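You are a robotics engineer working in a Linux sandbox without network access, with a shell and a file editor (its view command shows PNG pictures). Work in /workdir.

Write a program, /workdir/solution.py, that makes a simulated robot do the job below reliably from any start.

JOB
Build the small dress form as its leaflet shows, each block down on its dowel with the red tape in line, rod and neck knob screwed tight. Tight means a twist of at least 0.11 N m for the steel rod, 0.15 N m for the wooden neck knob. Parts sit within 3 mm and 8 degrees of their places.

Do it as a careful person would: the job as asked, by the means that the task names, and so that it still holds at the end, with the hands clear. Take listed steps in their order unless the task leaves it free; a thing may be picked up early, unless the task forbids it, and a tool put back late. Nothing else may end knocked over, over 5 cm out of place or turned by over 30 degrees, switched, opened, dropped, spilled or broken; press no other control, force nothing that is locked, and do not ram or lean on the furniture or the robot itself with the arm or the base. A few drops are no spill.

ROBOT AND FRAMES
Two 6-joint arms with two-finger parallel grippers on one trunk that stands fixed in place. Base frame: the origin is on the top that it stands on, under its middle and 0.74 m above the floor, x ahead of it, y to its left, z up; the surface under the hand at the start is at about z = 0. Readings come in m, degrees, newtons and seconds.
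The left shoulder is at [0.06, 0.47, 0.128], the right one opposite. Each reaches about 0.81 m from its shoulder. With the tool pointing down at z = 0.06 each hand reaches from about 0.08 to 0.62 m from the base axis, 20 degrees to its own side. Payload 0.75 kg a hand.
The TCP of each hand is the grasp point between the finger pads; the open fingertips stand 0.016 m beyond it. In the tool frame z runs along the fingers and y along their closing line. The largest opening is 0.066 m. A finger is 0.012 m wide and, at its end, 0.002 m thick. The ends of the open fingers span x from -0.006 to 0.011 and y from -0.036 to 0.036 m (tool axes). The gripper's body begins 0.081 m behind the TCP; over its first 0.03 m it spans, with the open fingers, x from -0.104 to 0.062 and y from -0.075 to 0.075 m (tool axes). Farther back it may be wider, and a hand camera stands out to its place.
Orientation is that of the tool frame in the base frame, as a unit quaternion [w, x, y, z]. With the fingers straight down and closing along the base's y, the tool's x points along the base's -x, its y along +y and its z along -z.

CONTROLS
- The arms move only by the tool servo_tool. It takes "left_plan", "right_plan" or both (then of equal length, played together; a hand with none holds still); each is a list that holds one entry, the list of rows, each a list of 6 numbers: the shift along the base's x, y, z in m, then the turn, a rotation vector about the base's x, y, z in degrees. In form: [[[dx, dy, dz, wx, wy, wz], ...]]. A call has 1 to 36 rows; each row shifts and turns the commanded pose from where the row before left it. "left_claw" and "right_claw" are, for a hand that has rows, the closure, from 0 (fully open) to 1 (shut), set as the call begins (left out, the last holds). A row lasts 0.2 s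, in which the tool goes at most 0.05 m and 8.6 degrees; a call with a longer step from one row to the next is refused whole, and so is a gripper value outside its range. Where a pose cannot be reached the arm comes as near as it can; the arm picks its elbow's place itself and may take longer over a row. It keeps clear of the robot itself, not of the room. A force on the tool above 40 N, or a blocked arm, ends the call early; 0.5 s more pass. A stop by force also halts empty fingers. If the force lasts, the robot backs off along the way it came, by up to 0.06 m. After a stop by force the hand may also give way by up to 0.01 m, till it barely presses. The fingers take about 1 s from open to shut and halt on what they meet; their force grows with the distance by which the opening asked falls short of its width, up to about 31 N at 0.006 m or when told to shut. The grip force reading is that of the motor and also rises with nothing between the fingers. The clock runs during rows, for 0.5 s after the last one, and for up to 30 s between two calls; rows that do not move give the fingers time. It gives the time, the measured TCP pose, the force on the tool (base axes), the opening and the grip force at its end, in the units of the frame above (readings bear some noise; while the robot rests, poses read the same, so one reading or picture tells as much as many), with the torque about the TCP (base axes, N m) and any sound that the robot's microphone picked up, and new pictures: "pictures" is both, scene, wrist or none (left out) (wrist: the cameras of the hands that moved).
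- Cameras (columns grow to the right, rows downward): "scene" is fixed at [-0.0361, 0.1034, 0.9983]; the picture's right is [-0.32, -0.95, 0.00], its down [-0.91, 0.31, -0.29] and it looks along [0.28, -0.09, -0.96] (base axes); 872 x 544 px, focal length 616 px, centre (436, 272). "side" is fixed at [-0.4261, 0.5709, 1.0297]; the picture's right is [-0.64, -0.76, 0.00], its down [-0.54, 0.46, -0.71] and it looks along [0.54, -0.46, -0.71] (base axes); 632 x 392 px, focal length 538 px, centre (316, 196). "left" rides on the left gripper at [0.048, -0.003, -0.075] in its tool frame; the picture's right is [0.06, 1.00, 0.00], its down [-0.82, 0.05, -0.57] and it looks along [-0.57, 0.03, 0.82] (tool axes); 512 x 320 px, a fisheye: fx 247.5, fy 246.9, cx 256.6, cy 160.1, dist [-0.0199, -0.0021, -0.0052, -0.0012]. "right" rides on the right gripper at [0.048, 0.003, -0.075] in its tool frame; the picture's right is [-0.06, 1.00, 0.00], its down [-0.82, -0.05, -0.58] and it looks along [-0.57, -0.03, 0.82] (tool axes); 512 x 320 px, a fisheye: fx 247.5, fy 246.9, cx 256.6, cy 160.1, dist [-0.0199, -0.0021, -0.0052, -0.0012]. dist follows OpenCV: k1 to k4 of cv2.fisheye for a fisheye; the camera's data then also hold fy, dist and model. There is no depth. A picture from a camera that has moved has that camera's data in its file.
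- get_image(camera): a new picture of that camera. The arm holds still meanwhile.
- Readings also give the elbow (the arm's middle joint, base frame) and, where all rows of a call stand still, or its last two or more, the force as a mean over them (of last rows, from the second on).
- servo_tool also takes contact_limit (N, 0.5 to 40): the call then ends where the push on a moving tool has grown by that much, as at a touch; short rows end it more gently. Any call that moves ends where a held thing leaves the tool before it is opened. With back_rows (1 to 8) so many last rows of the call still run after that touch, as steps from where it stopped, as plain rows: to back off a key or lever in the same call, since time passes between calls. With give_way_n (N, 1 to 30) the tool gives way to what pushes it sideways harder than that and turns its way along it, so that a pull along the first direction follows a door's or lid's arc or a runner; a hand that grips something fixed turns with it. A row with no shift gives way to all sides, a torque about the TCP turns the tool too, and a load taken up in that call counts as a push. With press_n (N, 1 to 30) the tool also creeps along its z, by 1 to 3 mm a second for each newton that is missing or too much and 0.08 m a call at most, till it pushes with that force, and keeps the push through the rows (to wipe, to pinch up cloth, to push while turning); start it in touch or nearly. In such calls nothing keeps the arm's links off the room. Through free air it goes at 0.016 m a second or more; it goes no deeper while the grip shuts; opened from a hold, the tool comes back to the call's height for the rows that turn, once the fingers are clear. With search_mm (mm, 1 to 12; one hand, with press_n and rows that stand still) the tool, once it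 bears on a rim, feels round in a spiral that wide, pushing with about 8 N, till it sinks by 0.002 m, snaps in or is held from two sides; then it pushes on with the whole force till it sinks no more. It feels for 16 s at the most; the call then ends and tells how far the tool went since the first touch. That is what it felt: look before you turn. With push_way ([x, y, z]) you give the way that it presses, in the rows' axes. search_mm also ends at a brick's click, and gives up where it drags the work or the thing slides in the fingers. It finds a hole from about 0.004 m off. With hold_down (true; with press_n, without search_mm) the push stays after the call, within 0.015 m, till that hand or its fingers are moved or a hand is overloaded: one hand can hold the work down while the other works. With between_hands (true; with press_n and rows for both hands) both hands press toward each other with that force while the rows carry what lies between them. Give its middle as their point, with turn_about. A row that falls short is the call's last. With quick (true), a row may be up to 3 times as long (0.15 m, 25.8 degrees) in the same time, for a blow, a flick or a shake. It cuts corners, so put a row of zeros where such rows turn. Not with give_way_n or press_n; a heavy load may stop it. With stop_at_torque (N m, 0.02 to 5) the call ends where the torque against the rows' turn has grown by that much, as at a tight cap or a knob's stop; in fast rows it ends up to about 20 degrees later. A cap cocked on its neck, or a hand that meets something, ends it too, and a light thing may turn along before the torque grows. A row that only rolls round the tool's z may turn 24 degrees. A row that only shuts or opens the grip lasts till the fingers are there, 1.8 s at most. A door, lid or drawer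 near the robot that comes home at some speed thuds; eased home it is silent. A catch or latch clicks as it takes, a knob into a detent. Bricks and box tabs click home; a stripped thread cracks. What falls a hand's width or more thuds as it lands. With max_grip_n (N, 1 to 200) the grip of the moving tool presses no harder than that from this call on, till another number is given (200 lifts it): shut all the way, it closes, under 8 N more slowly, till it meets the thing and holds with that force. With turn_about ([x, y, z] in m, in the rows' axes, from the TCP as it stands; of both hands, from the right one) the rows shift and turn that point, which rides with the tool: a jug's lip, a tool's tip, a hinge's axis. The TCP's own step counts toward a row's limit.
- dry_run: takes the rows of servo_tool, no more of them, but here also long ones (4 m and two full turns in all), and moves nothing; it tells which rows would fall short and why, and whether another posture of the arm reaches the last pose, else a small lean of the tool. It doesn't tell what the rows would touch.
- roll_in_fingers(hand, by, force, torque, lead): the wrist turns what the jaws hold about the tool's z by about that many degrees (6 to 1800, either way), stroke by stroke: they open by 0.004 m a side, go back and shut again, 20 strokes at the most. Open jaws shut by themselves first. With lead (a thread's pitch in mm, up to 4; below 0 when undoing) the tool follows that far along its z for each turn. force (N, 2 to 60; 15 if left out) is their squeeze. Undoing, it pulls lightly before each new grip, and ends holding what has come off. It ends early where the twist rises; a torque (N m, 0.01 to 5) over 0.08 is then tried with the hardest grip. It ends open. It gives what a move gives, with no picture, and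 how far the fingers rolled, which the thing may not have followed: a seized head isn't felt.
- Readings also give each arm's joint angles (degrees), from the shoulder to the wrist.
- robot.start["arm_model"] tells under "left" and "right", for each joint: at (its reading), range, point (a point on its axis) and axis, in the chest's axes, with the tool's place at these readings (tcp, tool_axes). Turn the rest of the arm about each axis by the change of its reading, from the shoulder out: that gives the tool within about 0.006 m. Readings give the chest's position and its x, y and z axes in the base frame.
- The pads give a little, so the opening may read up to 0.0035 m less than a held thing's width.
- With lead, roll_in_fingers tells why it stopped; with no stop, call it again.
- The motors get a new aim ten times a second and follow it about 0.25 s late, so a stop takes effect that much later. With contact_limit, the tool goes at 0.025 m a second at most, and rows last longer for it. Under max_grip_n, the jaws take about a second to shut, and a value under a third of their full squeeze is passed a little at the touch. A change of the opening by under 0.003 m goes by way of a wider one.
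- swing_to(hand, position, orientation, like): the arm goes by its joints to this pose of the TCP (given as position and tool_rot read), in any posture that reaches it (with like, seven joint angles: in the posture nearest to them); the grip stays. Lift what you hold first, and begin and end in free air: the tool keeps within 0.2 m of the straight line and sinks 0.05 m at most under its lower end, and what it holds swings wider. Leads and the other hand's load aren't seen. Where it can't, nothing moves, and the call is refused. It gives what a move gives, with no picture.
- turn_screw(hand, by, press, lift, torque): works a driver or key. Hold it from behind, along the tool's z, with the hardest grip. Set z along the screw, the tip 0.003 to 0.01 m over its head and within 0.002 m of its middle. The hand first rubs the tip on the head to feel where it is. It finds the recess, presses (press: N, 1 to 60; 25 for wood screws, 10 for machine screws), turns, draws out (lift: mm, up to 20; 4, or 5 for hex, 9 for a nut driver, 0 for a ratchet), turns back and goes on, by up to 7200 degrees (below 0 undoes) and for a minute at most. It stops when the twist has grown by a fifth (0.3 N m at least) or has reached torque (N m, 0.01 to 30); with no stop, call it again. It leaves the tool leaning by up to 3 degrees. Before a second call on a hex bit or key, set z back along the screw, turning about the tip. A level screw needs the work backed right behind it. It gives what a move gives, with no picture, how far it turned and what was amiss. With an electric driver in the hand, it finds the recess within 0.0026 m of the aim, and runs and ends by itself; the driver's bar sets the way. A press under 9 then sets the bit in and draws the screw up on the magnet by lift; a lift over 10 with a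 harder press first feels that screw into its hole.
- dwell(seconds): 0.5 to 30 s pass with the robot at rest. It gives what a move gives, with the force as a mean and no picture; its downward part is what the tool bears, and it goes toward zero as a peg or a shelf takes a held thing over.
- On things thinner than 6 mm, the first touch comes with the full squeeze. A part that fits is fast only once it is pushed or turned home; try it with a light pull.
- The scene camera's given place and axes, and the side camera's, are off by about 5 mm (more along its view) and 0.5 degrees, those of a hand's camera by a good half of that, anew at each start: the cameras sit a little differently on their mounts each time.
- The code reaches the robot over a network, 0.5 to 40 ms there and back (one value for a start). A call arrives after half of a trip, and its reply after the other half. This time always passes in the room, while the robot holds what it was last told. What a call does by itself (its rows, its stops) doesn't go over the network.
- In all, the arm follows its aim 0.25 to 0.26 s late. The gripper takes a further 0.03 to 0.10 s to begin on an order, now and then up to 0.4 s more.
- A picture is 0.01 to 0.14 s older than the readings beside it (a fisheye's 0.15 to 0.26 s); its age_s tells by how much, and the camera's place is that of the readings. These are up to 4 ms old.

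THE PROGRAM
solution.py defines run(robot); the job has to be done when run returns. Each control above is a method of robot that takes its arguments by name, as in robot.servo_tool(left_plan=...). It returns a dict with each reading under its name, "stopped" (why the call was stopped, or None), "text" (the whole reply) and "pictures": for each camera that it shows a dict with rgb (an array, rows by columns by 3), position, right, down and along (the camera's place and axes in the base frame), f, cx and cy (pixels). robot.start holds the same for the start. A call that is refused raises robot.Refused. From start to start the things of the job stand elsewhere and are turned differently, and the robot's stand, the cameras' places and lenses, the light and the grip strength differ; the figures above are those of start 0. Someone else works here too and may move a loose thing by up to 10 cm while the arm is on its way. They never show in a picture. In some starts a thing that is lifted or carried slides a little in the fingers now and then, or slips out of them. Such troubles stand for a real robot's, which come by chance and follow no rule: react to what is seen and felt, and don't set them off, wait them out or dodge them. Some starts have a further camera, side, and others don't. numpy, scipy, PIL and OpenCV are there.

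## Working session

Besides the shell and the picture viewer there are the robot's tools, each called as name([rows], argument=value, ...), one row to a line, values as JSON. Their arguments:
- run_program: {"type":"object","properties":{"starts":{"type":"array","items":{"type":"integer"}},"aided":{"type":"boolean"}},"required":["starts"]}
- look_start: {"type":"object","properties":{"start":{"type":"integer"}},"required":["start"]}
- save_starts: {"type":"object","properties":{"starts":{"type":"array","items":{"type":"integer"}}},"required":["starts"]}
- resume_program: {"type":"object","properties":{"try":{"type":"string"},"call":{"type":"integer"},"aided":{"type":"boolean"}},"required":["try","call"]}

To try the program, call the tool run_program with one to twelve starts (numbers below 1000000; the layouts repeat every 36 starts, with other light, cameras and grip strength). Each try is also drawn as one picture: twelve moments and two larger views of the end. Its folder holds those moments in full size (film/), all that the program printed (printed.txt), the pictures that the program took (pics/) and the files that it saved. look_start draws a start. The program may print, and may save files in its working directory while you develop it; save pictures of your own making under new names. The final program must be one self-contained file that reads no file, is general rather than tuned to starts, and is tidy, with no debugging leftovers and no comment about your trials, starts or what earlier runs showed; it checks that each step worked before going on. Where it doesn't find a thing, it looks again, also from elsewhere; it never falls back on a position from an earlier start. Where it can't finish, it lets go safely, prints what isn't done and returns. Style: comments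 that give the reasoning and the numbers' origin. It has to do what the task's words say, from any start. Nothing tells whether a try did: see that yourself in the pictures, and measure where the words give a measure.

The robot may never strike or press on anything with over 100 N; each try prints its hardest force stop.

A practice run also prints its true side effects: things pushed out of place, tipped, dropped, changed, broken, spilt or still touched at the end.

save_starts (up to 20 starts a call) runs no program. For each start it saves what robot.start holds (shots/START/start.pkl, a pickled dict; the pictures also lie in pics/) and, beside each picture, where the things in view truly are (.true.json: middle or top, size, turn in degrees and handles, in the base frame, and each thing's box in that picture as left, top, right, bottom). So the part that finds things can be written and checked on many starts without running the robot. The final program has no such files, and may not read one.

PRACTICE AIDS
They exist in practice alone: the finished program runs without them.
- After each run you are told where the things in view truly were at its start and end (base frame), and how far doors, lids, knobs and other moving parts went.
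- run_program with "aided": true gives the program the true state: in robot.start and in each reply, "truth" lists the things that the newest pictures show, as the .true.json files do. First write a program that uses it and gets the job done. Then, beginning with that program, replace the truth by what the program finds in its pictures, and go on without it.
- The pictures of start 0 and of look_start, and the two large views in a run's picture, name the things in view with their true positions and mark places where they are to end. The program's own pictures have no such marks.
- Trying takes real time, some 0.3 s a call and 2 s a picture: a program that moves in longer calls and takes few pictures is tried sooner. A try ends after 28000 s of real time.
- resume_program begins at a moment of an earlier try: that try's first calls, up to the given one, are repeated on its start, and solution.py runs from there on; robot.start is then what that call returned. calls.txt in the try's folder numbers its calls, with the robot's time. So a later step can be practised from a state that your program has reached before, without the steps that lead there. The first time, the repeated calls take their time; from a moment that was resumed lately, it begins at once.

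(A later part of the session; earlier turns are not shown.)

```bash
cd /workdir; cat src/d_parts.py src/e_sight.py
```

```text
# --------------------------------------------------------------------------------- the parts

BORE = 0.0053  # radius
DOWEL = np.array([(0, 2.5), (3, 2.5), (5.5, 2.5), (8, 1.2)]) / 1000  # height and radius
DOWEL_X, TAPE_HALF, BAND_HALF = 0.02, 0.0022, 0.0018


class Shape:
    """A part's form, with z along its bore from its underside and, for a block, x toward its dowel.

    The profile lists rings (mm): height and radius, or height, half length, half depth and the y of
    the middle. From it come short edges that may show in a picture, spots on its sides and
    balls for the clearance checks."""

    def __init__(self, profile, material, band=None, dowel=False):
        rings = np.array(profile) / 1000
        self.is_block = rings.shape[1] == 4
        self.rings = rings if self.is_block else np.c_[rings, rings[:, 1], 0 * rings[:, 1]]
        self.height, self.radius, self.depth = self.rings[:, :3].max(0)
        self.material, self.top = material, self.height + dowel * DOWEL[-1, 0]
        self.edges = []
        stripes = [band / 1000 + side * BAND_HALF for side in (-1, 1)] if band else []
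        levels = np.unique(np.r_[rings[:, 0], stripes])
        levels = np.unique(np.concatenate([np.linspace(a, b, int((b - a) / 0.006) + 2)
                                           for a, b in zip(levels, levels[1:])]))
        skin = self.ring(levels)
        if skin[-1, 1] > 2 * BORE:
            skin = np.vstack([(0, BORE, BORE, 0), skin, (self.height, BORE, BORE, 0)])
            stripes += [0, self.height]
        faces = self.add_skin(skin, stripes)
        if self.is_block:
            faces = faces[1:-1]  # the flat ends are bare wood
            self.edges += [(self.meridian(levels, side * TAPE_HALF), True) for side in (-1, 1)]
        if dowel:
            self.add_skin(np.c_[DOWEL, DOWEL[:, 1], 0 * DOWEL[:, 1]], [], (DOWEL_X, 0, self.height))
        # What is thinner than the bore is bare steel, which mirrors whatever is around it.
        self.spots = faces[length(faces[..., 0, :2]) > 1.5 * BORE]
        self.drawn = np.concatenate([np.broadcast_to(drawn, e.shape[:-2]).ravel() for e, drawn in self.edges])
        self.edges = np.concatenate([e.reshape(-1, 4, 3) for e, _ in self.edges])
        self.balls = self.cover()

    def ring(self, z):
        return np.stack([np.interp(z, self.rings[:, 0], column) for column in self.rings.T], -1)

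    def add_skin(self, rings, stripes, origin=(0, 0, 0)):
        """Adds a mesh's edges as middle, span and the normals on both sides; returns its faces."""
        around = np.linspace(0, 2 * np.pi, 4 * int(3 + 200 * rings[:, 1].max()) + 1)
        z, a, b, y = rings.T[..., None]
        mesh = np.stack([a * np.cos(around), y + b * np.sin(around), z + 0 * around], -1) + origin
        hoop, rib = np.diff(mesh, axis=1), np.diff(mesh, axis=0)
        normal = unit(np.cross(hoop[1:] + hoop[:-1], rib[:, 1:] + rib[:, :-1]))
        cap = np.broadcast_to((0.0, 0.0, 1.0), normal[:1].shape)
        below, above = np.vstack([-cap, normal]), np.vstack([normal, cap])
        middle = mesh[:, :-1] + hoop / 2
        drawn = ((below * above).sum(-1) < 0.55) | np.isin(z, stripes)
        self.edges.append((np.stack([middle, hoop, below, above], 2), drawn))
        self.edges.append((np.stack([(mesh[:-1] + rib / 2)[:, 1:], rib[:, 1:], normal,
                                     np.roll(normal, -1, 1)], 2), False))
        return np.stack([(middle[1:] + middle[:-1]) / 2, normal], 2)

    def meridian(self, levels, x):
        """Edges down the front, where the tape runs."""
        z, _, b, y = self.ring(levels).T
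        line = np.c_[x + 0 * z, y - b, z]
        span = np.diff(line, axis=0)
        normal = unit(np.cross((1, 0, 0), span))
        return np.stack([line[:-1] + span / 2, span, normal, normal], 1)

    def cover(self):
        """Balls just inside the skin."""
        size, balls = min(0.007, 0.4 * self.depth), []
        for z, a, b, y in self.ring(np.linspace(size, self.height - size, int(self.height / 0.014) + 1)):
            around = np.linspace(0, 2 * np.pi, 4 * int(a / 0.012) or 1, endpoint=False)
            a, b = max(a - size, 0), max(b - size, 0)
            balls += [(a * np.cos(k), y + b * np.sin(k), z, size) for k in around]
        return np.array(balls)

    def contains(self, points):
        """Whether the points lie more than a hair inside."""
        _, a, b, y = np.moveaxis(self.ring(points[..., Z]), -1, 0)
        return ((np.hypot(points[..., X] / a, (points[..., Y] - y) / b) < 0.96)
                & (np.abs(2 * points[..., Z] - self.height) < self.height - 0.001))


class Part:
    """A part, where it is, and the height (mm) at which the pads take it."""

    def __init__(self, name, grip, *form, **marks):
        self.name, self.grip, self.shape = name, grip / 1000, Shape(*form, **marks)
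        self.width = 2 * self.shape.ring(self.grip)[2]
        self.pose = self.last_place = None

    @property
    def middle(self):
        return (self.pose @ shift(z=self.shape.height / 2))[:3, 3]

    def lose(self):
        self.last_place, self.pose = self.middle, None

    def at(self, pose):
        twin = copy.copy(self)
        twin.pose = pose
        return twin

    def solids(self):
        """The body, and the slim thing that stands up from it: stud, rod, knob's head or dowel."""
        shape = self.shape
        slim = shape.rings[np.flatnonzero(shape.rings[:, 2] > shape.depth / 2)[-1] + 1:]
        if shape.top > shape.height:
            slim = np.array([(shape.height, DOWEL_X + DOWEL[0, 1], DOWEL[0, 1])])
        sizes = [(shape.radius, shape.depth, slim[0, 0] if len(slim) else shape.height)]
        if len(slim):
            sizes.append((*slim[:, 1:3].max(0), shape.top))
        return [Solid(self.pose @ shift(z=top / 2), (2 * a, 2 * b, top), b) for a, b, top in sizes]


def leaflet_parts():
    """The parts in the leaflet's order, with their profiles as measured in calibrated pictures."""
    return [
        Part('foot', 32, [(0, 62.8), (7.6, 63.8), (9.8, 62.8), (15, 38), (22, 12), (22.1, 3.8), (34, 3.8)], 'black'),
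        Part('rod', 212, [(0, 12.8), (24, 12.8), (24.1, 5), (254, 5), (258, 3), (274, 3)], 'brass'),
        Part('riser', 27, [(0, 16), (9.4, 16), (11.5, 9.7), (20, 9.7), (22.6, 19), (32, 19)], 'walnut'),
        Part('hip block', 23, [(0, 43.4, 26.3, 0.5), (10, 45, 28, 1.2), (20, 46.3, 28.4, 1.3),
                               (30, 45.7, 27.6, 1), (38, 44.4, 27.1, 1)], 'linen', band=20, dowel=True),
        Part('high hip block', 23, [(0, 44.4, 27.1, 1), (11, 42.3, 25.8, 0.6), (22, 38.2, 24.2, 0.3),
                                    (32, 34.6, 22.5, 0.2)], 'linen', dowel=True),
        Part('waist block', 23, [(0, 34.6, 22.5, 0.2), (9, 31.8, 21, 0), (17, 30.9, 20.5, 0),
                                 (26, 31.8, 21.4, -0.2), (35, 33.4, 22.7, -0.6)], 'linen', band=15, dowel=True),
        Part('bust block', 26, [(0, 33.4, 22.7, -0.6), (11, 35.5, 24.8, -1), (22, 39, 28.5, -2.3),
                                (34, 40.3, 28.5, -2.2), (45, 41.5, 25.4, -1.1)], 'linen', band=26, dowel=True),
        Part('shoulder block', 23, [(0, 41.5, 25.4, -1.1), (8, 44.3, 22.9, 0), (16, 46.1, 20.7, 0.6),
                                    (24, 42.2, 18.6, 0.6), (32, 30.7, 16.4, 0.5), (38, 15.2, 14.7, 0)], 'linen'),
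        Part('neck piece', 12, [(0, 13.5), (18, 13.5)], 'linen'),
        Part('neck knob', 10.5, [(0, 14), (12.5, 14), (15.5, 12), (19.3, 4.3), (20.8, 4.6), (25, 6.6),
                                 (29, 3.3)], 'walnut')]
# ---------------------------------------------------------------- fitting a part to pictures

def in_sight(view, shape, pose, points, others):
    """Which of a part's points are in the picture and not behind itself, the others or an arm."""
    places = carry(pose, points)
    toward, seen = unit(view.eye - places), view.shows(places)
    steps = np.array([0.002, 0.005, 0.009, 0.014, 0.02, 0.028, 0.04])[:, None]
    seen &= ~shape.contains(points[:, None] + steps * (toward @ pose[:3, :3])[:, None]).any(1)
    for other in others:
        nearest = ((other.middle - places) * toward).sum(1)
        if length(places + nearest.clip(0)[:, None] * toward - other.middle).min(initial=1) < 0.07:
            along = np.maximum(nearest[:, None] + np.linspace(-0.045, 0.045, 10), 0.003)
            probes = carry(inverse(other.pose), places[:, None] + along[..., None] * toward[:, None])
            seen &= ~other.shape.contains(probes).any(1)
    return seen


def picked(view, pixels):
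    flat = pixels.reshape(len(pixels), -1, 2).astype(np.float32)
    colours = cv2.remap(view.rgb, flat, None, cv2.INTER_LINEAR, borderMode=cv2.BORDER_REPLICATE)
    return colours.reshape(pixels.shape[:-1] + (3,)).astype(np.float32)


def edge_evidence(view, shape, pose, others, reach):
    """Looks across each edge that should show, `reach` pixels to either side.

    Gives for each edge: its weight, its shift (pixels) per shift and turn of the part about its
    middle and, step by step, the strength (0 to 1) and exact offset of a colour change there."""
    toward = carry(inverse(pose), view.eye[None]) - shape.edges[:, 0]
    facing = (shape.edges[:, 2:] @ toward[..., None])[..., 0] > 0
    edges = shape.edges[np.where(shape.drawn, facing.any(1), facing[:, 0] != facing[:, 1])]
    edges = edges[in_sight(view, shape, pose, edges[:, 0], others)]
    if not len(edges):
        return None
    places, span = carry(pose, edges[:, 0]), edges[:, 1] @ pose[:3, :3].T
    pixels = view.pixels(places + 1e-4 * np.eye(4, 3)[:, None])
    pixels, slopes = pixels[3], (pixels[:3] - pixels[3]) / 1e-4
    along = np.einsum('ink,ni->nk', slopes, span)
    size = length(along)
    across = unit(along)[:, ::-1] * [1, -1]
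    push = np.einsum('ink,nk->ni', slopes, across)
    lever = np.c_[push, np.radians(np.cross(places - (pose @ shift(z=shape.height / 2))[:3, 3], push))]
    offsets = np.arange(-reach - 2, reach + 3)
    lanes = unit(along)[:, None] * (np.clip(size, 2, 8)[:, None] * np.linspace(-0.4, 0.4, 4))[..., None]
    colours = picked(view, (pixels[:, None] + offsets[:, None] * across[:, None])[:, :, None] + lanes[:, None])
    # Hue counts more than brightness, which shadows and the weave change as well.
    colours = colours @ np.float32([[0.33, 1.6, 0.8], [0.33, -1.6, 0.8], [0.33, 0, -1.6]])
    mean = colours.mean(2)
    change = length(mean[:, 2:] - mean[:, :-2])
    before, here, after = change[:, :-2], change[:, 1:-1], change[:, 2:]
    askew = length(colours[:, 2:-2, 3] - colours[:, 2:-2, 0]) * 2.5 / np.clip(size, 2, 8)[:, None]
    strength = here ** 2 / (here ** 2 + 4 * askew ** 2 + (5 + 0.06 * mean[:, 2:-2, 0]) ** 2)
    strength *= (here > before) & (here >= after)
    exact = offsets[2:-2] + np.clip(0.5 * (after - before) / (2 * here - before - after + 1e-6), -1, 1)
    return np.minimum(size, 6) / 6, lever, strength, exact


def fit(shape, pose, views, doubt, others=(), rounds=4):
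    """Lays the part's edges over those in the pictures. Returns the pose and the share that match.

    doubt is how far off the given pose may be: shifts and turns about the part's middle, in the
    base's axes. The first round searches that range at random; the later ones only refine."""
    lift = shift(z=shape.height / 2)
    given = middle = pose @ lift
    doubt, dice = np.maximum(doubt, 1e-6), np.random.default_rng(0)
    for k in range(rounds):
        sharpest = max((v.camera.focal[0] / length(v.eye - middle[:3, 3]) for v in views), default=0)
        reach = 5 if k else int(np.clip(4 + 2.5 * doubt[:3].max() * sharpest, 6, 40))
        found = [edge_evidence(view, shape, middle @ inverse(lift), others, reach) for view in views]
        if not any(found):
            return pose, 0.0
        weight, lever, strength, exact = (np.concatenate(c) for c in zip(*filter(None, found)))
        rows, step = np.arange(len(weight)), np.zeros(6)
        for spread in () if k else (1, 0.4, 0.15):
            blur = max(1.0, 0.12 * spread * reach)
            pull = np.pad(cv2.GaussianBlur(strength, (0, 1), blur) * 2.5 * blur, ((0, 0), (1, 1))).clip(0, 1)
            tries = step + np.r_[np.zeros((1, 6)), dice.normal(size=(300, 6)) * doubt * spread]
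            columns = np.clip(tries @ lever.T + reach + 1.5, 0, 2 * reach + 2).astype(int)
            step = tries[np.argmax(pull[rows, columns] @ weight / weight.sum() - 0.002 * length(tries / doubt) ** 2)]
        for blur in (1.5, 1.2, 1.0, 1.0):
            match = strength * np.exp(-0.5 * ((exact - (lever @ step)[:, None]) / blur) ** 2)
            best = match.argmax(1)
            trusted = lever.T * weight * match[rows, best] / 0.5 ** 2
            step = np.linalg.solve(trusted @ lever + np.diag(doubt ** -2),
                                   trusted @ exact[rows, best] - between(given, middle) / doubt ** 2)
        middle = nudge(middle, step)
    if not shape.is_block:  # a turn about its own axis does not show, so none is reported
        middle = middle @ turn(Z, -between(given, middle)[3:] @ middle[:3, Z])
    return middle @ inverse(lift), match[rows, best] @ weight / (weight.sum() + 2)
```

```bash
cd /workdir; cat src/e_spot.py src/f_plan.py
```

```text
# ------------------------------------------------------------------- finding the loose parts

CELL = 0.003
TABLE_GRID = np.stack(np.meshgrid(np.arange(-0.06, 0.6, CELL), np.arange(-0.6, 0.6, CELL), 0.0,
                                  indexing='ij'), -1)[:, :, 0]
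BOARD_SIZES, BOARD_HEIGHT = ((0.24, 0.24), (0.2, 0.16)), 0.012
SINK = 0.002  # table and boards are modelled this much lower, so that the fingertips may come close
TABLE = Solid(shift(z=-0.5 - SINK), (4, 4, 1))
LEAFLET_LEAN = 30
# The share of edges that match is mostly 0.5 to 0.85 for the right part, under 0.45 for a wrong
# one, and under 0.25 where there is none.
SURE_FIT, POOR_FIT = 0.5, 0.33
# Tints (see below) against the table top's, and how far they scatter.
MATERIALS = {'linen': (0.13, -0.21, -0.5), 'walnut': (0.32, -0.25, -1.1),
             'black': (0.04, 0.01, -1.0), 'brass': (0.33, -1.0, -0.9)}
SCATTER = np.array([0.15, 0.25, 0.7])


def tints(rgb):
    """Logarithms of red over green, blue over green and brightness: exposure and cast only add to them."""
    return np.log(rgb + np.float32(8)) @ np.float32([[1, 0, 1 / 3], [-1, -1, 1 / 3], [0, 1, 1 / 3]])


def table_tint(view):
    """The tint of the pale grey table in this view, or None if it shows too little of it."""
    points = TABLE_GRID[40:130:3, 70:330:3].reshape(-1, 3)
    seen = tints(picked(view, view.pixels(points)))[view.shows(points)]
    seen = seen[(length(seen[:, :2]) < 0.25) & (seen[:, 2] > 4.4)]
    return np.median(seen, 0) if len(seen) > 30 else None


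def worth(view, points):
    """How well the view shows these points from above, 0 to 1."""
    toward = view.eye - points
    return view.shows(points) * np.clip(view.camera.focal[0] * toward[..., Z] / length(toward) ** 2 / 700, 0, 1)


def top_view(views, z):
    """The tints in the plane at that height, as the median of the views. What lies in it is sharp."""
    points = TABLE_GRID + (0, 0, z)
    weights, seen = [], []
    for view in views:
        table = table_tint(view)
        if table is not None:
            burnt_out = table[2] > 5.53
            weights.append(np.float32(worth(view, points) * (0.3 if burnt_out else 1)))
            seen.append(tints(picked(view, view.pixels(points))) - table)
    if not seen:
        raise Trouble('no picture shows the table')
    share = weights = np.array(weights)
    seen = np.array(seen)
    for _ in range(4):
        median = np.einsum('vij,vijc->ijc', share, seen) / (share.sum(0)[..., None] + 1e-6)
        share = weights / (0.1 + length(seen - median))
    return median


def blurred(plane, width):
    return cv2.GaussianBlur(np.float32(plane), (0, 0), width / CELL)


def peaks(plane, spacing, count):
    """The cells of the highest peaks."""
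    size = 2 * int(spacing / CELL) + 1
    cells = np.argwhere((plane >= cv2.dilate(plane, np.ones((size, size)))) & (plane > 0))
    return [tuple(cell) for cell in sorted(cells, key=lambda cell: -plane[tuple(cell)])[:count]]


def find_boards(plane, area):
    """The poses at which the boards' rectangles cover the most tan and the least of anything else."""
    tan, boards = np.float32(area * np.clip((plane[..., 0] - plane[..., 1]) / 0.5, 0, 1) - 0.5), []
    reach = np.stack(np.meshgrid(*[np.arange(-55, 56) * CELL] * 2, 0.0, indexing='ij'), -1)[:, :, 0]
    for size in BOARD_SIZES:
        options = []
        for yaw in range(-20, 21, 2):
            cover = cv2.filter2D(tan, -1, np.float32(Solid(turn(Z, yaw), size + (1,)).distance(reach) < 0))
            options.append((cover.max(), yaw, *TABLE_GRID.reshape(-1, 3)[cover.argmax(), :2]))
        _, yaw, x, y = max(options)
        boards.append(Solid(shift(x, y, -SINK) @ turn(Z, yaw), size + (2 * BOARD_HEIGHT,)))
        tan[boards[-1].distance(TABLE_GRID) < 0.05] = -0.5
    return boards


def find_leaflet(features):
    """The x of the leaflet's lower edge: its print gives the most features that share a leaning plane."""
    x, _, z = features[(features[:, X] > 0.25) & (np.abs(features[:, Z] - 0.14) < 0.12)].T
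    feet = x - np.tan(np.radians(LEAFLET_LEAN)) * z
    if len(feet) < 20:
        raise Trouble('the leaflet is not in the pictures')
    near = np.abs(feet - feet[:, None]) < 0.01
    return np.median(feet[near[near.sum(1).argmax()]])


def find_clothes(plane, boards):
    """The heaps of clothes: wide patches of strong colour off the boards."""
    coloured = (length(plane[..., :2]) > 0.45) & (beside(TABLE_GRID, boards) > 0.01)
    return [Solid(shift(*TABLE_GRID[cell]), (0.18, 0.18, 0.12), 0.09)
            for cell in peaks(blurred(coloured, 0.04) - 0.55, 0.08, 4)]


def beside(points, solids):
    return np.min([solid.distance(points) for solid in solids], 0)


def resembles(seen, material):
    return np.exp(-0.5 * length((seen - MATERIALS[material]) / SCATTER) ** 2)


def leads(views, area, boards):
    """Places that may be parts: dark spots of a bore's size and, for each material, blobs of its
    colour that stand out from their ground."""
    levels = np.arange(BOARD_HEIGHT, 0.061, 0.008)
    planes = [top_view(views, z) for z in levels]
    dark = np.array([blurred(plane[..., 2], 0.007) - blurred(plane[..., 2], 0.0025) for plane in planes])
    bores = [TABLE_GRID[cell] + (0, 0, levels[dark[:, cell[0], cell[1]].argmax()])
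             for cell in peaks((dark.max(0) - 0.1) * area, 0.02, 12)]
    inside, odd = beside(TABLE_GRID, boards), []
    for ground in (inside < 0, inside > 0):
        usual = np.median(planes[0][ground & area if (ground & area).any() else area], 0)
        plain = ground & (length(planes[0] - usual) < 0.25)
        usual = ((blurred(planes[0] * plain[..., None], 0.04) + 0.01 * usual)
                 / (blurred(plain, 0.04)[..., None] + 0.01))
        odd.append(length((planes[0] - usual) * (2, 2, 1)))
    odd = np.where(np.abs(inside) < 0.005, np.min(odd, 0), np.where(inside < 0, *odd)).clip(0, 0.6) * area
    blobs = {}
    for material in MATERIALS:
        like = blurred(odd * resembles(planes[0], material), 0.03 if material == 'black' else 0.008)
        blobs[material] = [TABLE_GRID[cell] + (0, 0, BOARD_HEIGHT * (inside[cell] < 0))
                           for cell in peaks(like - 0.05, 0.02, 14)]
    return bores, blobs


def likeness(shape, pose, views, others):
    """How much the part's sides have their material's colour in the pictures, 0 to 1."""
    seen = []
    for view in views:
        spots, table = shape.spots, table_tint(view)
        spots = spots[(unit(carry(inverse(pose), view.eye[None]) - spots[:, 0]) * spots[:, 1]).sum(1) > 0.3, 0]
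        spots = spots[in_sight(view, shape, pose, spots, others)]
        if len(spots) and table is not None:
            seen.append(tints(picked(view, view.pixels(carry(pose, spots)))) - table)
    return resembles(np.median(np.vstack(seen), 0), shape.material) if seen else 0.5


def best_views(views, point, count):
    around = point + 0.02 * np.r_[np.eye(3), -np.eye(3)]
    ranked = sorted(((worth(view, around).mean(), view) for view in views), key=lambda pair: -pair[0])
    return [view for value, view in ranked[:count] if value > 0]


def contest(guesses, views, others, spread, ground=None):
    """Fits the guessed (part, pose) pairs in rounds, each with fewer of them and more views.

    Returns (score, part, pose) for those that last to the end. The wrong colour costs up to 0.15,
    and so does each 5 mm by which the part would float over the ground or be sunk in it."""
    def judged(part, pose):
        pose, score = fit(part.shape, pose, views[:count], doubt, others, rounds)
        if ground:
            score -= 30 * max(0, abs(beside(carry(pose, part.shape.edges[:, 0]), ground).min()) - 0.005)
        return score, part, pose

    for count, doubt, rounds, kept in ((4, [spread] * 3 + [12, 12, 18], 1, 0.3),
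                                       (6, [0.003] * 3 + [10] * 3, 2, 0.4), (9, [0.002] * 3 + [6] * 3, 3, 1)):
        results = sorted((judged(*guess) for guess in guesses), key=lambda result: -result[0])
        guesses = [result[1:] for result in results[:max(3, int(kept * len(results)))]]
    return [(score - 0.15 * (1 - likeness(part.shape, pose, views, others)), part, pose)
            for score, part, pose in results]


def resting_poses(shape, place):
    """The ways in which the part can rest with its wide end at this place: standing, lying, upturned."""
    yaws = turn(Z, np.arange(0, 360, 10 if shape.height > 0.1 else 45))
    level = yaws if shape.is_block else yaws[:1]
    lying = shift(z=shape.depth) @ yaws @ turn(X, 90) @ shift(z=-min(shape.height / 2, shape.depth))
    poses = [level]
    if shape.material != 'black':
        poses += [lying, shift(z=shape.height) @ level @ turn(X, 180)]
    if shape.is_block:
        poses.append(lying @ turn(Z, 180))
    return shift(*place) @ np.concatenate(poses)


def find_parts(parts, views, area, boards):
    """Gives a pose to those of the parts that have none and are in the pictures."""
    def known():
        return [part for part in parts if part.pose is not None]

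    def taken(point, margin):
        return any(beside(point, part.solids()) < margin for part in known())

    def accept(least):
        for score, part, pose in sorted(results, key=lambda result: -result[0]):
            middle = (pose @ shift(z=part.shape.height / 2))[:3, 3]
            if score > least and part.pose is None and not taken(middle, 0.004):
                part.pose = pose

    bores, blobs = leads(views, area, boards)
    results = []
    for bore in bores:
        guesses = [(part, shift(*bore) @ turn(Z, yaw) @ shift(z=-part.shape.height))
                   for part in parts[2:-1] if part.pose is None and -0.012 < bore[Z] - part.shape.height < 0.024
                   for yaw in range(0, 360, 60 if part.shape.is_block else 360)]
        if not taken(bore, 0.004):
            results += contest(guesses, best_views(views, bore, 9), known(), 0.003, boards + [TABLE])
    accept(SURE_FIT)
    for material, places in blobs.items():
        for place in places:
            guesses = [(part, pose) for part in parts if part.pose is None and part.shape.material == material
                       for pose in resting_poses(part.shape, place)]
            if not taken(place + (0, 0, 0.01), 0.004):
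                results += contest(guesses, best_views(views, place, 9), known(), 0.005, boards + [TABLE])
                accept(SURE_FIT)
    accept(POOR_FIT)


# --------------------------------------------------------------------------- planning grasps

FINGERTIP = 0.016  # beyond the TCP
BACK_OFF, LIFT = 0.06, 0.025
# With less tilt than this the rod, rising through a held part, would meet the hand's bracket.
THREADING_TILT = 55


def grasps(part):
    """Tool poses in the part's axes. The fingers close across the bore (on a block, across its depth,
    as it is too long for them), and the hand comes from above or from any tilt down to below."""
    tilts = np.array([0, 20, 38, THREADING_TILT, 70, 90, 110, 135, 158])
    tilts = np.r_[tilts, -tilts[1:], 180]
    sides = (0, 180) if part.shape.is_block else (0,)
    beyond = min(0.009, 0.6 * part.grip, part.width)  # fingertips past the gripped spot
    # The pads' middle is beside the tool's axis, but what is to be screwed has to be on it.
    aside = np.where(tilts == 0, 0, -0.002)
    return np.concatenate([shift(z=part.grip) @ pointing(side, tilts) @ shift(aside, 0, beyond - FINGERTIP)
                           for side in sides])


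def tilt_of(tool):
    return np.degrees(np.arctan2(tool[..., Z, X], tool[..., Z, Z])) % 360 - 180


def opening_for(part):
    return min(FULL_OPENING, max(part.width + 0.02, 0.044))


def back_off_for(part):
    """The open fingers pass the rod with room to spare, and the arm has no height to spare over it."""
    return 0 if part.shape.height > 0.1 else BACK_OFF


def guises(shape, pose):
    """The poses that look the same as this one (or as each of these), as far as they can be gripped."""
    if shape.is_block:
        spins = [0]
    elif np.all(np.abs(lean_of(pose) - 90) < 45):
        spins = np.degrees(np.arctan2(pose[..., Z, Y], pose[..., Z, X]))[..., None] + [0, 180]
    else:
        spins = np.arange(0, 360, 15)
    return pose[..., None, :, :] @ turn(Z, spins)


def strain(arm, tools, opening, solids):
    """For each short path of tool poses: 0 with 12 degrees and 14 mm to spare, up to 2 with none."""
    angles = arm.angles_for(tools)
    ease = joint_room(angles).min(-1) / 12
    ease[~(np.abs(np.diff(angles, axis=-2)).max((-1, -2), initial=0) < 60)] = -1
    able = ease > 0
    spare = gap(arm.balls(angles[able], opening, laden=False), solids).min(-1)
    ease[able] = np.minimum(ease[able], (spare - 0.002) / 0.012)
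    return np.where(ease > 0, 2 * (1 - ease.clip(0, 1)) ** 2 + 0.05 / (1 + ease.clip(0)), np.inf)


def handling_strain(arms, part, poses, solids, holds=None):
    """The strain of picking the part up or putting it down, by place, arm, grasp and guise."""
    tools = guises(part.shape, poses)[:, None] @ (grasps(part) if holds is None else holds)[:, None]
    back = back_off_for(part)
    paths = np.stack([tools @ shift(z=-back), tools @ shift(z=-back / 3), tools, shift(z=LIFT) @ tools], -3)
    return np.stack([strain(arm, paths, opening_for(part), solids) for arm in arms], 1)


def fitting_strain(arms, part, path, solids, screwed):
    """The strain of taking the part along its last path, by arm, grasp and guise."""
    tilt = tilt_of(grasps(part))
    suited = np.abs(tilt) < 1 if screwed else np.abs(tilt - 75) < 75 - THREADING_TILT + 1
    tools = np.swapaxes(guises(part.shape, path), 0, 1) @ grasps(part)[suited, None, None]
    result = np.full((len(arms), len(tilt), tools.shape[1]), np.inf)
    for k, arm in enumerate(arms):
        result[k, suited] = strain(arm, tools, part.width + 0.012, solids)
        if screwed:  # the wrist should have most of its turn before it
            result[k, suited] += np.nan_to_num(arm.angles_for(tools)[..., 0, 5] + 140).clip(0) / 60
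    return result


def plan_transfer(arms, part, last, places, solids):
    """The first of the easiest chain of carries that ends with the strains `last`.

    Returns the arm, the grasp, the part's pose to apply it to, and either the pose in which to put
    the part down for another grasp or else None and the guise for the last path."""
    here = handling_strain(arms, part, part.pose[None], solids)[0]
    onward, stops = last.min(-1), []
    if (here.min(-1) + onward).min() > 1.2:
        yaws = turn(Z, np.arange(0, 360, 30 if part.shape.is_block else 360))
        batches = [(places[:, None] @ yaws).reshape(-1, 4, 4)]
        if lean_of(part.pose) > 45 and not part.shape.is_block:
            lying = shift(z=part.shape.depth) @ turn(Z, np.arange(0, 360, 30)) @ turn(X, 90) @ shift(z=-part.grip)
            batches.append((places[:, None] @ lying).reshape(-1, 4, 4))
        stops = [stop for poses in batches for stop in zip(poses, handling_strain(arms, part, poses, solids))]
    by_stop = np.array([strains.min(-1) for _, strains in stops]).reshape((-1,) + onward.shape)
    via = by_stop + np.inf
    for _ in range(3):
        rest = np.minimum(onward, via.min(0, initial=np.inf))
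        via = by_stop + 1 + (by_stop + rest).min((1, 2), keepdims=True)
    total = here.min(-1) + np.concatenate([via, [onward]])
    stop, arm, grasp = np.unravel_index(total.argmin(), total.shape)
    if np.isinf(total.min()):
        raise Trouble(f'no hand can get hold of the {part.name} where it is')
    take = arms[arm], grasps(part)[grasp], guises(part.shape, part.pose)[here[arm, grasp].argmin()]
    if stop == len(stops):
        return *take, None, last[arm, grasp].argmin()
    pose, strains = stops[stop]
    return *take, guises(part.shape, pose)[strains[arm, grasp].argmin()], None
```

```bash
cd /workdir; cat src/g_bench.py
```

```text
# --------------------------------------------------------------------------------- the bench

# Joint angles of the right arm; the left one mirrors them. All keep the hand over the standing rod
# (0.286 m) and under the shelf, also on the way from one to the next, so they are safe before
# anything has been found. They swing every joint widely, for the calibration, and show each spot
# of the table five times or more.
PARKED = np.array([0, -32, 112, 0, 42, 0])
TOUR = np.array([
    (-25, -15, 94, 60, 96, 159), (-43, -30, 102, 64, 114, -12), (10, -32, 106, 58, 111, 15),
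    (71, -40, 101, 1, 113, 17), (60, 5, 80, -65, 101, 70), (103, -27, 114, -50, 57, 63),
    (73, 28, 43, -68, 105, -45), (75, 14, 64, -61, 101, -158), (75, -40, 96, -35, 93, -77),
    (67, -40, 114, -37, 44, -82), (59, 10, 60, 32, 93, 60), (45, 22, 42, 32, 98, -5)])


def level(pose):
    return shift(*pose[:3, 3]) @ turn(Z, yaw_of(pose))


class Bench:
    """What the robot knows of its workplace, and its ways of looking, moving and carrying in it."""

    def __init__(self, robot):
        self.robot = robot
        left, right = self.arms = Arm(robot, 'left'), Arm(robot, 'right')
        left.other, right.other = right, left
        self.scene = Camera('scene', robot.start['pictures']['scene'])
        self.parts, self.mounted = leaflet_parts(), []
        self.boards, self.fixtures, self.area = [], [], None
        self.dice = np.random.default_rng(0)

    # Looking

    def look(self, *cameras):
        """The pause is for the pictures' age, up to 0.26 s."""
        self.arms[0].call('dwell', seconds=0.5)
        balls = np.vstack([arm.balls(laden=False) for arm in self.arms])
        return [View(camera, self.robot.get_image(camera=camera.name)['pictures'][camera.name]['rgb'], balls)
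                for camera in cameras]

    def tour(self, swing=0, around=None):
        """Pictures of the whole table, or the five that best show what is around a point.

        With a swing (degrees at the waist) they are taken from other places than before."""
        stations = [(arm, angles) for arm in self.arms
                    for angles in (TOUR + (swing, 0, 0, 0, 0, 0)) * JOINT_SIGNS[arm.hand]]
        if around is not None:
            spots = np.array([carry(inverse(arm.tool_at(angles) @ arm.camera.mount), around[None])[0]
                              for arm, angles in stations])
            stations = [stations[k] for k in np.sort(np.argsort(length(spots) - unit(spots)[:, Z])[:5])]
        views = []
        for arm, angles in stations:
            self.park(arm.other)
            if not self.fixtures or self.room(arm, angles) > 0.02:
                self.go(arm, angles)
                views += self.look(arm.camera)
        for arm in self.arms:
            self.park(arm)
        return views + self.look(self.scene)

    def get_bearings(self):
        """Lifts the fingers straight up, since the rod may stand anywhere, and looks all round."""
        for arm in sorted(self.arms, key=lambda arm: -abs(arm.tool[Y, 3])):
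            waist = arm.angles[0]
            arm.travel([arm.angles_for(shift(*arm.tool[:2, 3], 0.355) @ pointing(waist, 40) @ turn(Z, waist))])
            self.park(arm)
        views = self.tour()
        leaflet = find_leaflet(calibrate(views))
        # The trunk and the arms' bases; then the leaflet, the wall it leans on and the shelf above.
        fixtures = [Solid(shift(x, y), (2 * radius, 2 * radius, 2 * height), radius)
                    for (x, y, _), sizes in [((0, 0, 0), ((0.055, 0.09), (0.03, 1)))]
                    + [(arm.shoulder, ((0.11, 0.02), (0.07, 0.05), (0.048, 0.17))) for arm in self.arms]
                    for radius, height in sizes]
        fixtures += [Solid(shift(leaflet) @ turn(Y, LEAFLET_LEAN) @ shift(0.1), (0.2, 2, 0.612)),
                     Solid(shift(leaflet + 0.4), (0.4, 2, 2)), Solid(shift(leaflet + 0.11, 0, 0.68), (0.4, 2, 0.2))]
        self.area = (TABLE_GRID[..., X] < leaflet) & (beside(TABLE_GRID, fixtures) > 0.005)
        plane = top_view(views, BOARD_HEIGHT)
        self.boards = find_boards(plane, self.area)
        self.fixtures = fixtures + find_clothes(plane, self.boards)
        self.survey(views, self.area)

    def survey(self, views, area):
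        """Checks that the loose parts in view are still where they were, and finds the others."""
        def check_all():
            for part in self.known(*self.mounted):
                chosen = best_views(views, part.middle, 9)
                if len(chosen) > 3:
                    self.refit(part, chosen)

        check_all()
        find_parts(self.parts, views, area, self.boards)
        check_all()

    def find(self, part):
        """Looks for a lost part where it was last, since it is seldom over 10 cm away, then all over."""
        if part.pose is None and part.last_place is not None:
            nearby = length((TABLE_GRID - part.last_place)[..., :2]) < 0.17
            self.survey(self.tour(around=part.last_place * (1, 1, 0)), self.area & nearby)
        for swing in (0, -5):
            if part.pose is None:
                self.survey(self.tour(swing), self.area)
        if part.pose is None:
            raise Hopeless(f'the {part.name} is nowhere to be seen')

    def known(self, *left_out):
        return [part for part in self.parts if part.pose is not None and part not in left_out]

    def refit(self, part, views, doubt=(0.003, 0.003, 0.002)):
        """Refines a resting part's pose; where the pictures do not show it there, it counts as lost."""
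        shape, others = part.shape, self.known(part)
        spin = 4 * shape.is_block
        # On a board's edge one side of it would be up by the board's height; with less it stands flat.
        flat = np.radians(lean_of(part.pose)) * 2 * shape.radius < 0.65 * BOARD_HEIGHT
        for lean in (0, 8) if flat else (8,):
            pose, score = fit(shape, part.pose if lean else level(part.pose), views, (*doubt, lean, lean, lean or spin), others)
            print('      refit', part.name, round(score, 2), between(part.pose, pose) * MM)  #DEV
            if score > POOR_FIT:
                part.pose = pose
                return
        part.lose()

    def review(self, part, views, **options):
        self.refit(part, views, **options)
        if part.pose is None:
            raise Trouble(f'the {part.name} is not where it was expected')

    def watch(self, arm, point):
        """Brings the arm's camera to see the point from low down, near, and from a new side."""
        heading, tilt, distance = (grid.ravel() for grid in np.meshgrid(
            np.arange(0, 360, 12), (0, 15, 30, 42), (0.17, 0.21, 0.26, 0.33)))
        mount = arm.camera.mount
        tools = shift(*point) @ pointing(heading, tilt) @ shift(*-(mount[:3, 3] + distance[:, None] * mount[:3, Z]).T)
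        able = joint_room(arm.angles_for(tools)) > 3
        angles, sights = arm.angles_for(tools[able]), (tools[able] @ mount)[:, :3, 3] - point
        beams = np.pad(point + np.linspace(0.06 * unit(sights), sights, 8, axis=1), ((0, 0), (0, 0), (0, 1)))
        clear = np.minimum(gap(beams, self.solids()), gap_between(beams, arm.other.balls()))
        fresh = np.abs(np.cross(unit(sights), unit((arm.tool @ mount)[:3, 3] - point))[:, Z])
        merit = 60 * clear.clip(None, 0.02) - 4 * distance[able] + tilt[able] / 100 + 0.5 * fresh
        merit[self.room(arm, angles) < 0.022] = -np.inf
        if merit.max(initial=-np.inf) == -np.inf:
            raise Trouble(f'the {arm.hand} hand has no room to look from')
        self.go(arm, angles[merit.argmax()])

    def inspect(self, arm, point):
        """Two close pictures from different sides."""
        self.park(arm.other)
        views = []
        for _ in range(2):
            self.watch(arm, point)
            views += self.look(arm.camera)
        return views

    def registered(self, views, base):
        """The views, each shifted so that the base part is right in it. What error is left in the
        calibration then drops out of the offset between the base and a part close by."""
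        usable = []
        for view in views:
            pose, score = fit(base.shape, base.pose, [view], [0.002] * 3 + [0] * 3, self.known(base) + self.held())
            print('      register', view.camera.name, round(score, 2), between(base.pose, pose)[:3] * 1e3)  #DEV
            if score > POOR_FIT:
                view.jitter[:3] -= pose[:3, 3] - base.pose[:3, 3]
                view.place()
                usable.append(view)
        if not usable:
            self.snap(base, base.pose, views)  #DEV
            raise Trouble(f'the {base.name} is not where it was expected')
        return usable

    def held(self):
        return [arm.held.at(arm.tool @ arm.hold) for arm in self.arms if arm.held]

    def measure_hold(self, arm, views):
        """Finds how the part sits in the fingers. If it has slid, it has mostly swung between the pads."""
        part, expected = arm.held, arm.tool @ arm.hold
        fits = [fit(part.shape, pose, views, [0.003] * 3 + [4] * 3, self.known(), 5)
                for pose in arm.tool @ turn(Y, [0, -15, 15, -35, 35]) @ arm.hold]
        pose, score = max(fits, key=lambda found: found[1] - 0.003 * length(between(expected, found[0])[3:]))
        print('      hold', part.name, np.round([f[1] for f in fits], 2).tolist(), between(expected, pose) * MM, self.versus(part, pose))  #DEV
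        self.snap(part, pose, views)  #DEV
        if score < POOR_FIT:
            raise Trouble(f'the {part.name} does not sit in the fingers as it should')
        arm.hold = inverse(arm.tool) @ pose

    # Moving

    def solids(self, *left_out):
        return [TABLE] + self.boards + self.obstacles(*left_out)

    def obstacles(self, *left_out):
        return self.fixtures + [solid for part in self.known(*left_out) for solid in part.solids()]

    def room(self, arm, angles):
        balls = arm.balls(angles)
        return np.minimum(gap(balls, self.solids()), gap_between(balls, arm.other.balls()) - 0.01)

    def go(self, arm, angles):
        """To these joint angles; where the straight way is not free, by preference over the top."""
        if not self.fixtures:
            return arm.travel([angles])
        ends = arm.tool_at(np.array([arm.angles, angles]))
        lifts = np.maximum(ends[:, Z, 3].min() + np.arange(0.03, 0.36, 0.04)[:, None] - ends[:, Z, 3], 0.02)
        inward = shift(*-0.07 * unit(ends[:, :2, 3] - arm.shoulder[:2]).T)  # where the arm reaches higher
        raised, drawn_in = arm.angles_for(shift(z=lifts) @ np.array([ends, inward @ ends])[:, None])
        raised = np.where(joint_room(raised)[..., None] > 0, raised, drawn_in)
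        detours = [pair[joint_room(pair) > 0] for pair in raised]
        arm.travel(find_route(arm.angles, angles, detours, lambda path: self.room(arm, path)))

    def park(self, arm):
        if np.abs(arm.angles - PARKED).max() > 10:
            self.go(arm, PARKED)

    def move(self, arm, tool):
        angles = arm.angles_for(tool)
        if joint_room(angles) < -3:
            raise Trouble(f'the {arm.hand} arm cannot reach there')
        self.park(arm.other)
        self.go(arm, angles)

    # Carrying

    def places(self, part):
        """Up to 20 roomy spots, well spread, where the part would stand flat on the table or a board."""
        spots = TABLE_GRID[::6, ::6][self.area[::6, ::6]]
        spots = spots[(spots[:, X] > 0.08) & (np.abs(spots[:, Y]) < 0.36)]
        rim = (part.shape.radius + 0.015) * turn(Z, np.arange(0, 360, 20))[:, :3, X]
        on_board = (beside(spots[:, None] + rim, self.boards) < 0).mean(1)
        spots[:, Z] = BOARD_HEIGHT * on_board
        spare = beside(spots + (0, 0, 0.005), self.obstacles(part)) - part.shape.radius
        chosen = []
        for k in np.argsort(-spare.clip(None, 0.07) + self.dice.uniform(0, 0.02, len(spots))):
            if on_board[k] in (0, 1) and spare[k] > 0.015 and all(length(spots[k] - c) > 0.065 for c in chosen):
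                chosen.append(spots[k])
        return shift(*np.reshape(chosen[:20], (-1, 3)).T)

    def pick(self, arm, part, grasp):
        """Looks at the part once more from just before it, in case it was moved, and grips it."""
        back = back_off_for(part)
        arm.grip(opening_for(part))
        self.move(arm, part.pose @ grasp @ shift(z=-back))
        self.review(part, self.look(arm.camera, self.scene))
        tool = part.pose @ grasp
        if back:
            arm.line(tool @ shift(z=-0.6 * back))
        arm.line(tool, start=tool @ shift(z=-0.6 * back))
        arm.settle(tool, within=0.001)
        arm.grip(0)
        arm.held, arm.hold, part.pose = part, inverse(arm.tool) @ part.pose, None
        print('    gripped', part.name, arm.opening, part.width, between(arm.tool, tool) * MM)  #DEV
        self.check_grip(arm)

    def check_grip(self, arm):
        """The opening reads up to 3.5 mm low, and the pads may bear on a wider place than planned."""
        if not -0.005 < arm.opening - arm.held.width < 0.011:
            raise Trouble(f'the fingers are {arm.opening * 1000:.0f} mm apart, so they do not hold the {arm.held.name}')

    def steer(self, arm, pose, pace=0.012, start=None):
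        """Takes the held part straight to the pose, touching or not; returns how far above it ends."""
        arm.line(pose @ inverse(arm.hold), pace, False, None if start is None else start @ inverse(arm.hold))
        self.check_grip(arm)
        print('      steer', between(pose, arm.tool @ arm.hold) * MM, self.robot.last[arm.hand + '_contact_force'], arm.twist)  #DEV
        return (arm.tool @ arm.hold)[Z, 3] - pose[Z, 3]

    def let_go(self, arm):
        """Opens the fingers and draws them back, as far as the arm can."""
        part = arm.held
        arm.relax()
        part.pose, arm.held = arm.tool @ arm.hold, None
        arm.grip(opening_for(part))
        tools = arm.tool @ shift(z=-back_off_for(part) * np.linspace(0.1, 1, 10))
        able = np.cumprod(joint_room(arm.angles_for(tools)) > 0).sum()
        if able:
            arm.line(tools[able - 1])

    def put_down(self, arm, pose):
        part, planned = arm.held, arm.hold
        self.move(arm, shift(z=LIFT) @ pose @ inverse(arm.hold))
        self.check_grip(arm)
        with contextlib.suppress(Trouble):
            self.measure_hold(arm, self.look(arm.camera, self.scene))
        if not gap(arm.balls(arm.angles_for(pose @ inverse(arm.hold)), laden=False), self.solids()) > 0:
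            arm.hold = planned
        arm.settle(shift(z=0.01) @ pose @ inverse(arm.hold), within=0.002)
        self.steer(arm, shift(z=-0.003) @ pose, pace=0.005)
        self.let_go(arm)
        part.pose = shift(*part.pose[:2, 3] - pose[:2, 3]) @ pose
        self.review(part, self.look(arm.camera, self.scene), doubt=(0.005, 0.005, 0.002))

    def fetch(self, part, path, screwed=False):
        """Gets the part into a hand that can take it along the path, if need be by putting it down
        and gripping it anew. Returns the arm and the path, turned as suits that arm if it is round."""
        for _ in range(5):
            solids = self.solids(part)
            last = fitting_strain(self.arms, part, path, solids, screwed)
            arm, grasp, part.pose, stop, guise = plan_transfer(self.arms, part, last, self.places(part), solids)
            print('  fetch', part.name, arm.hand, tilt_of(grasp).round(), part.pose[:3, 3] * 1e3, None if stop is None else (stop[:3, 3] * 1e3, lean_of(stop).round()))  #DEV
            self.pick(arm, part, grasp)
            arm.line(shift(z=LIFT) @ arm.tool)
            self.check_grip(arm)
            if stop is None:
                return arm, guises(part.shape, path)[:, guise]
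            self.put_down(arm, stop)
        raise Trouble(f'the {part.name} could not be brought into a grasp that suits')

    def put_aside(self, arm):
        """Stands the held part wherever that is easiest."""
        part = arm.held
        poses = (self.places(part)[:, None] @ turn(Z, np.arange(0, 360, 15 if part.shape.is_block else 360))).reshape(-1, 4, 4)
        strains = handling_strain([arm], part, poses, self.solids(), inverse(arm.hold)[None])
        if np.isinf(strains.min()):
            raise Trouble(f'there is no place to stand the {part.name}')
        self.put_down(arm, guises(part.shape, poses).reshape(-1, 4, 4)[strains.argmin()])
```

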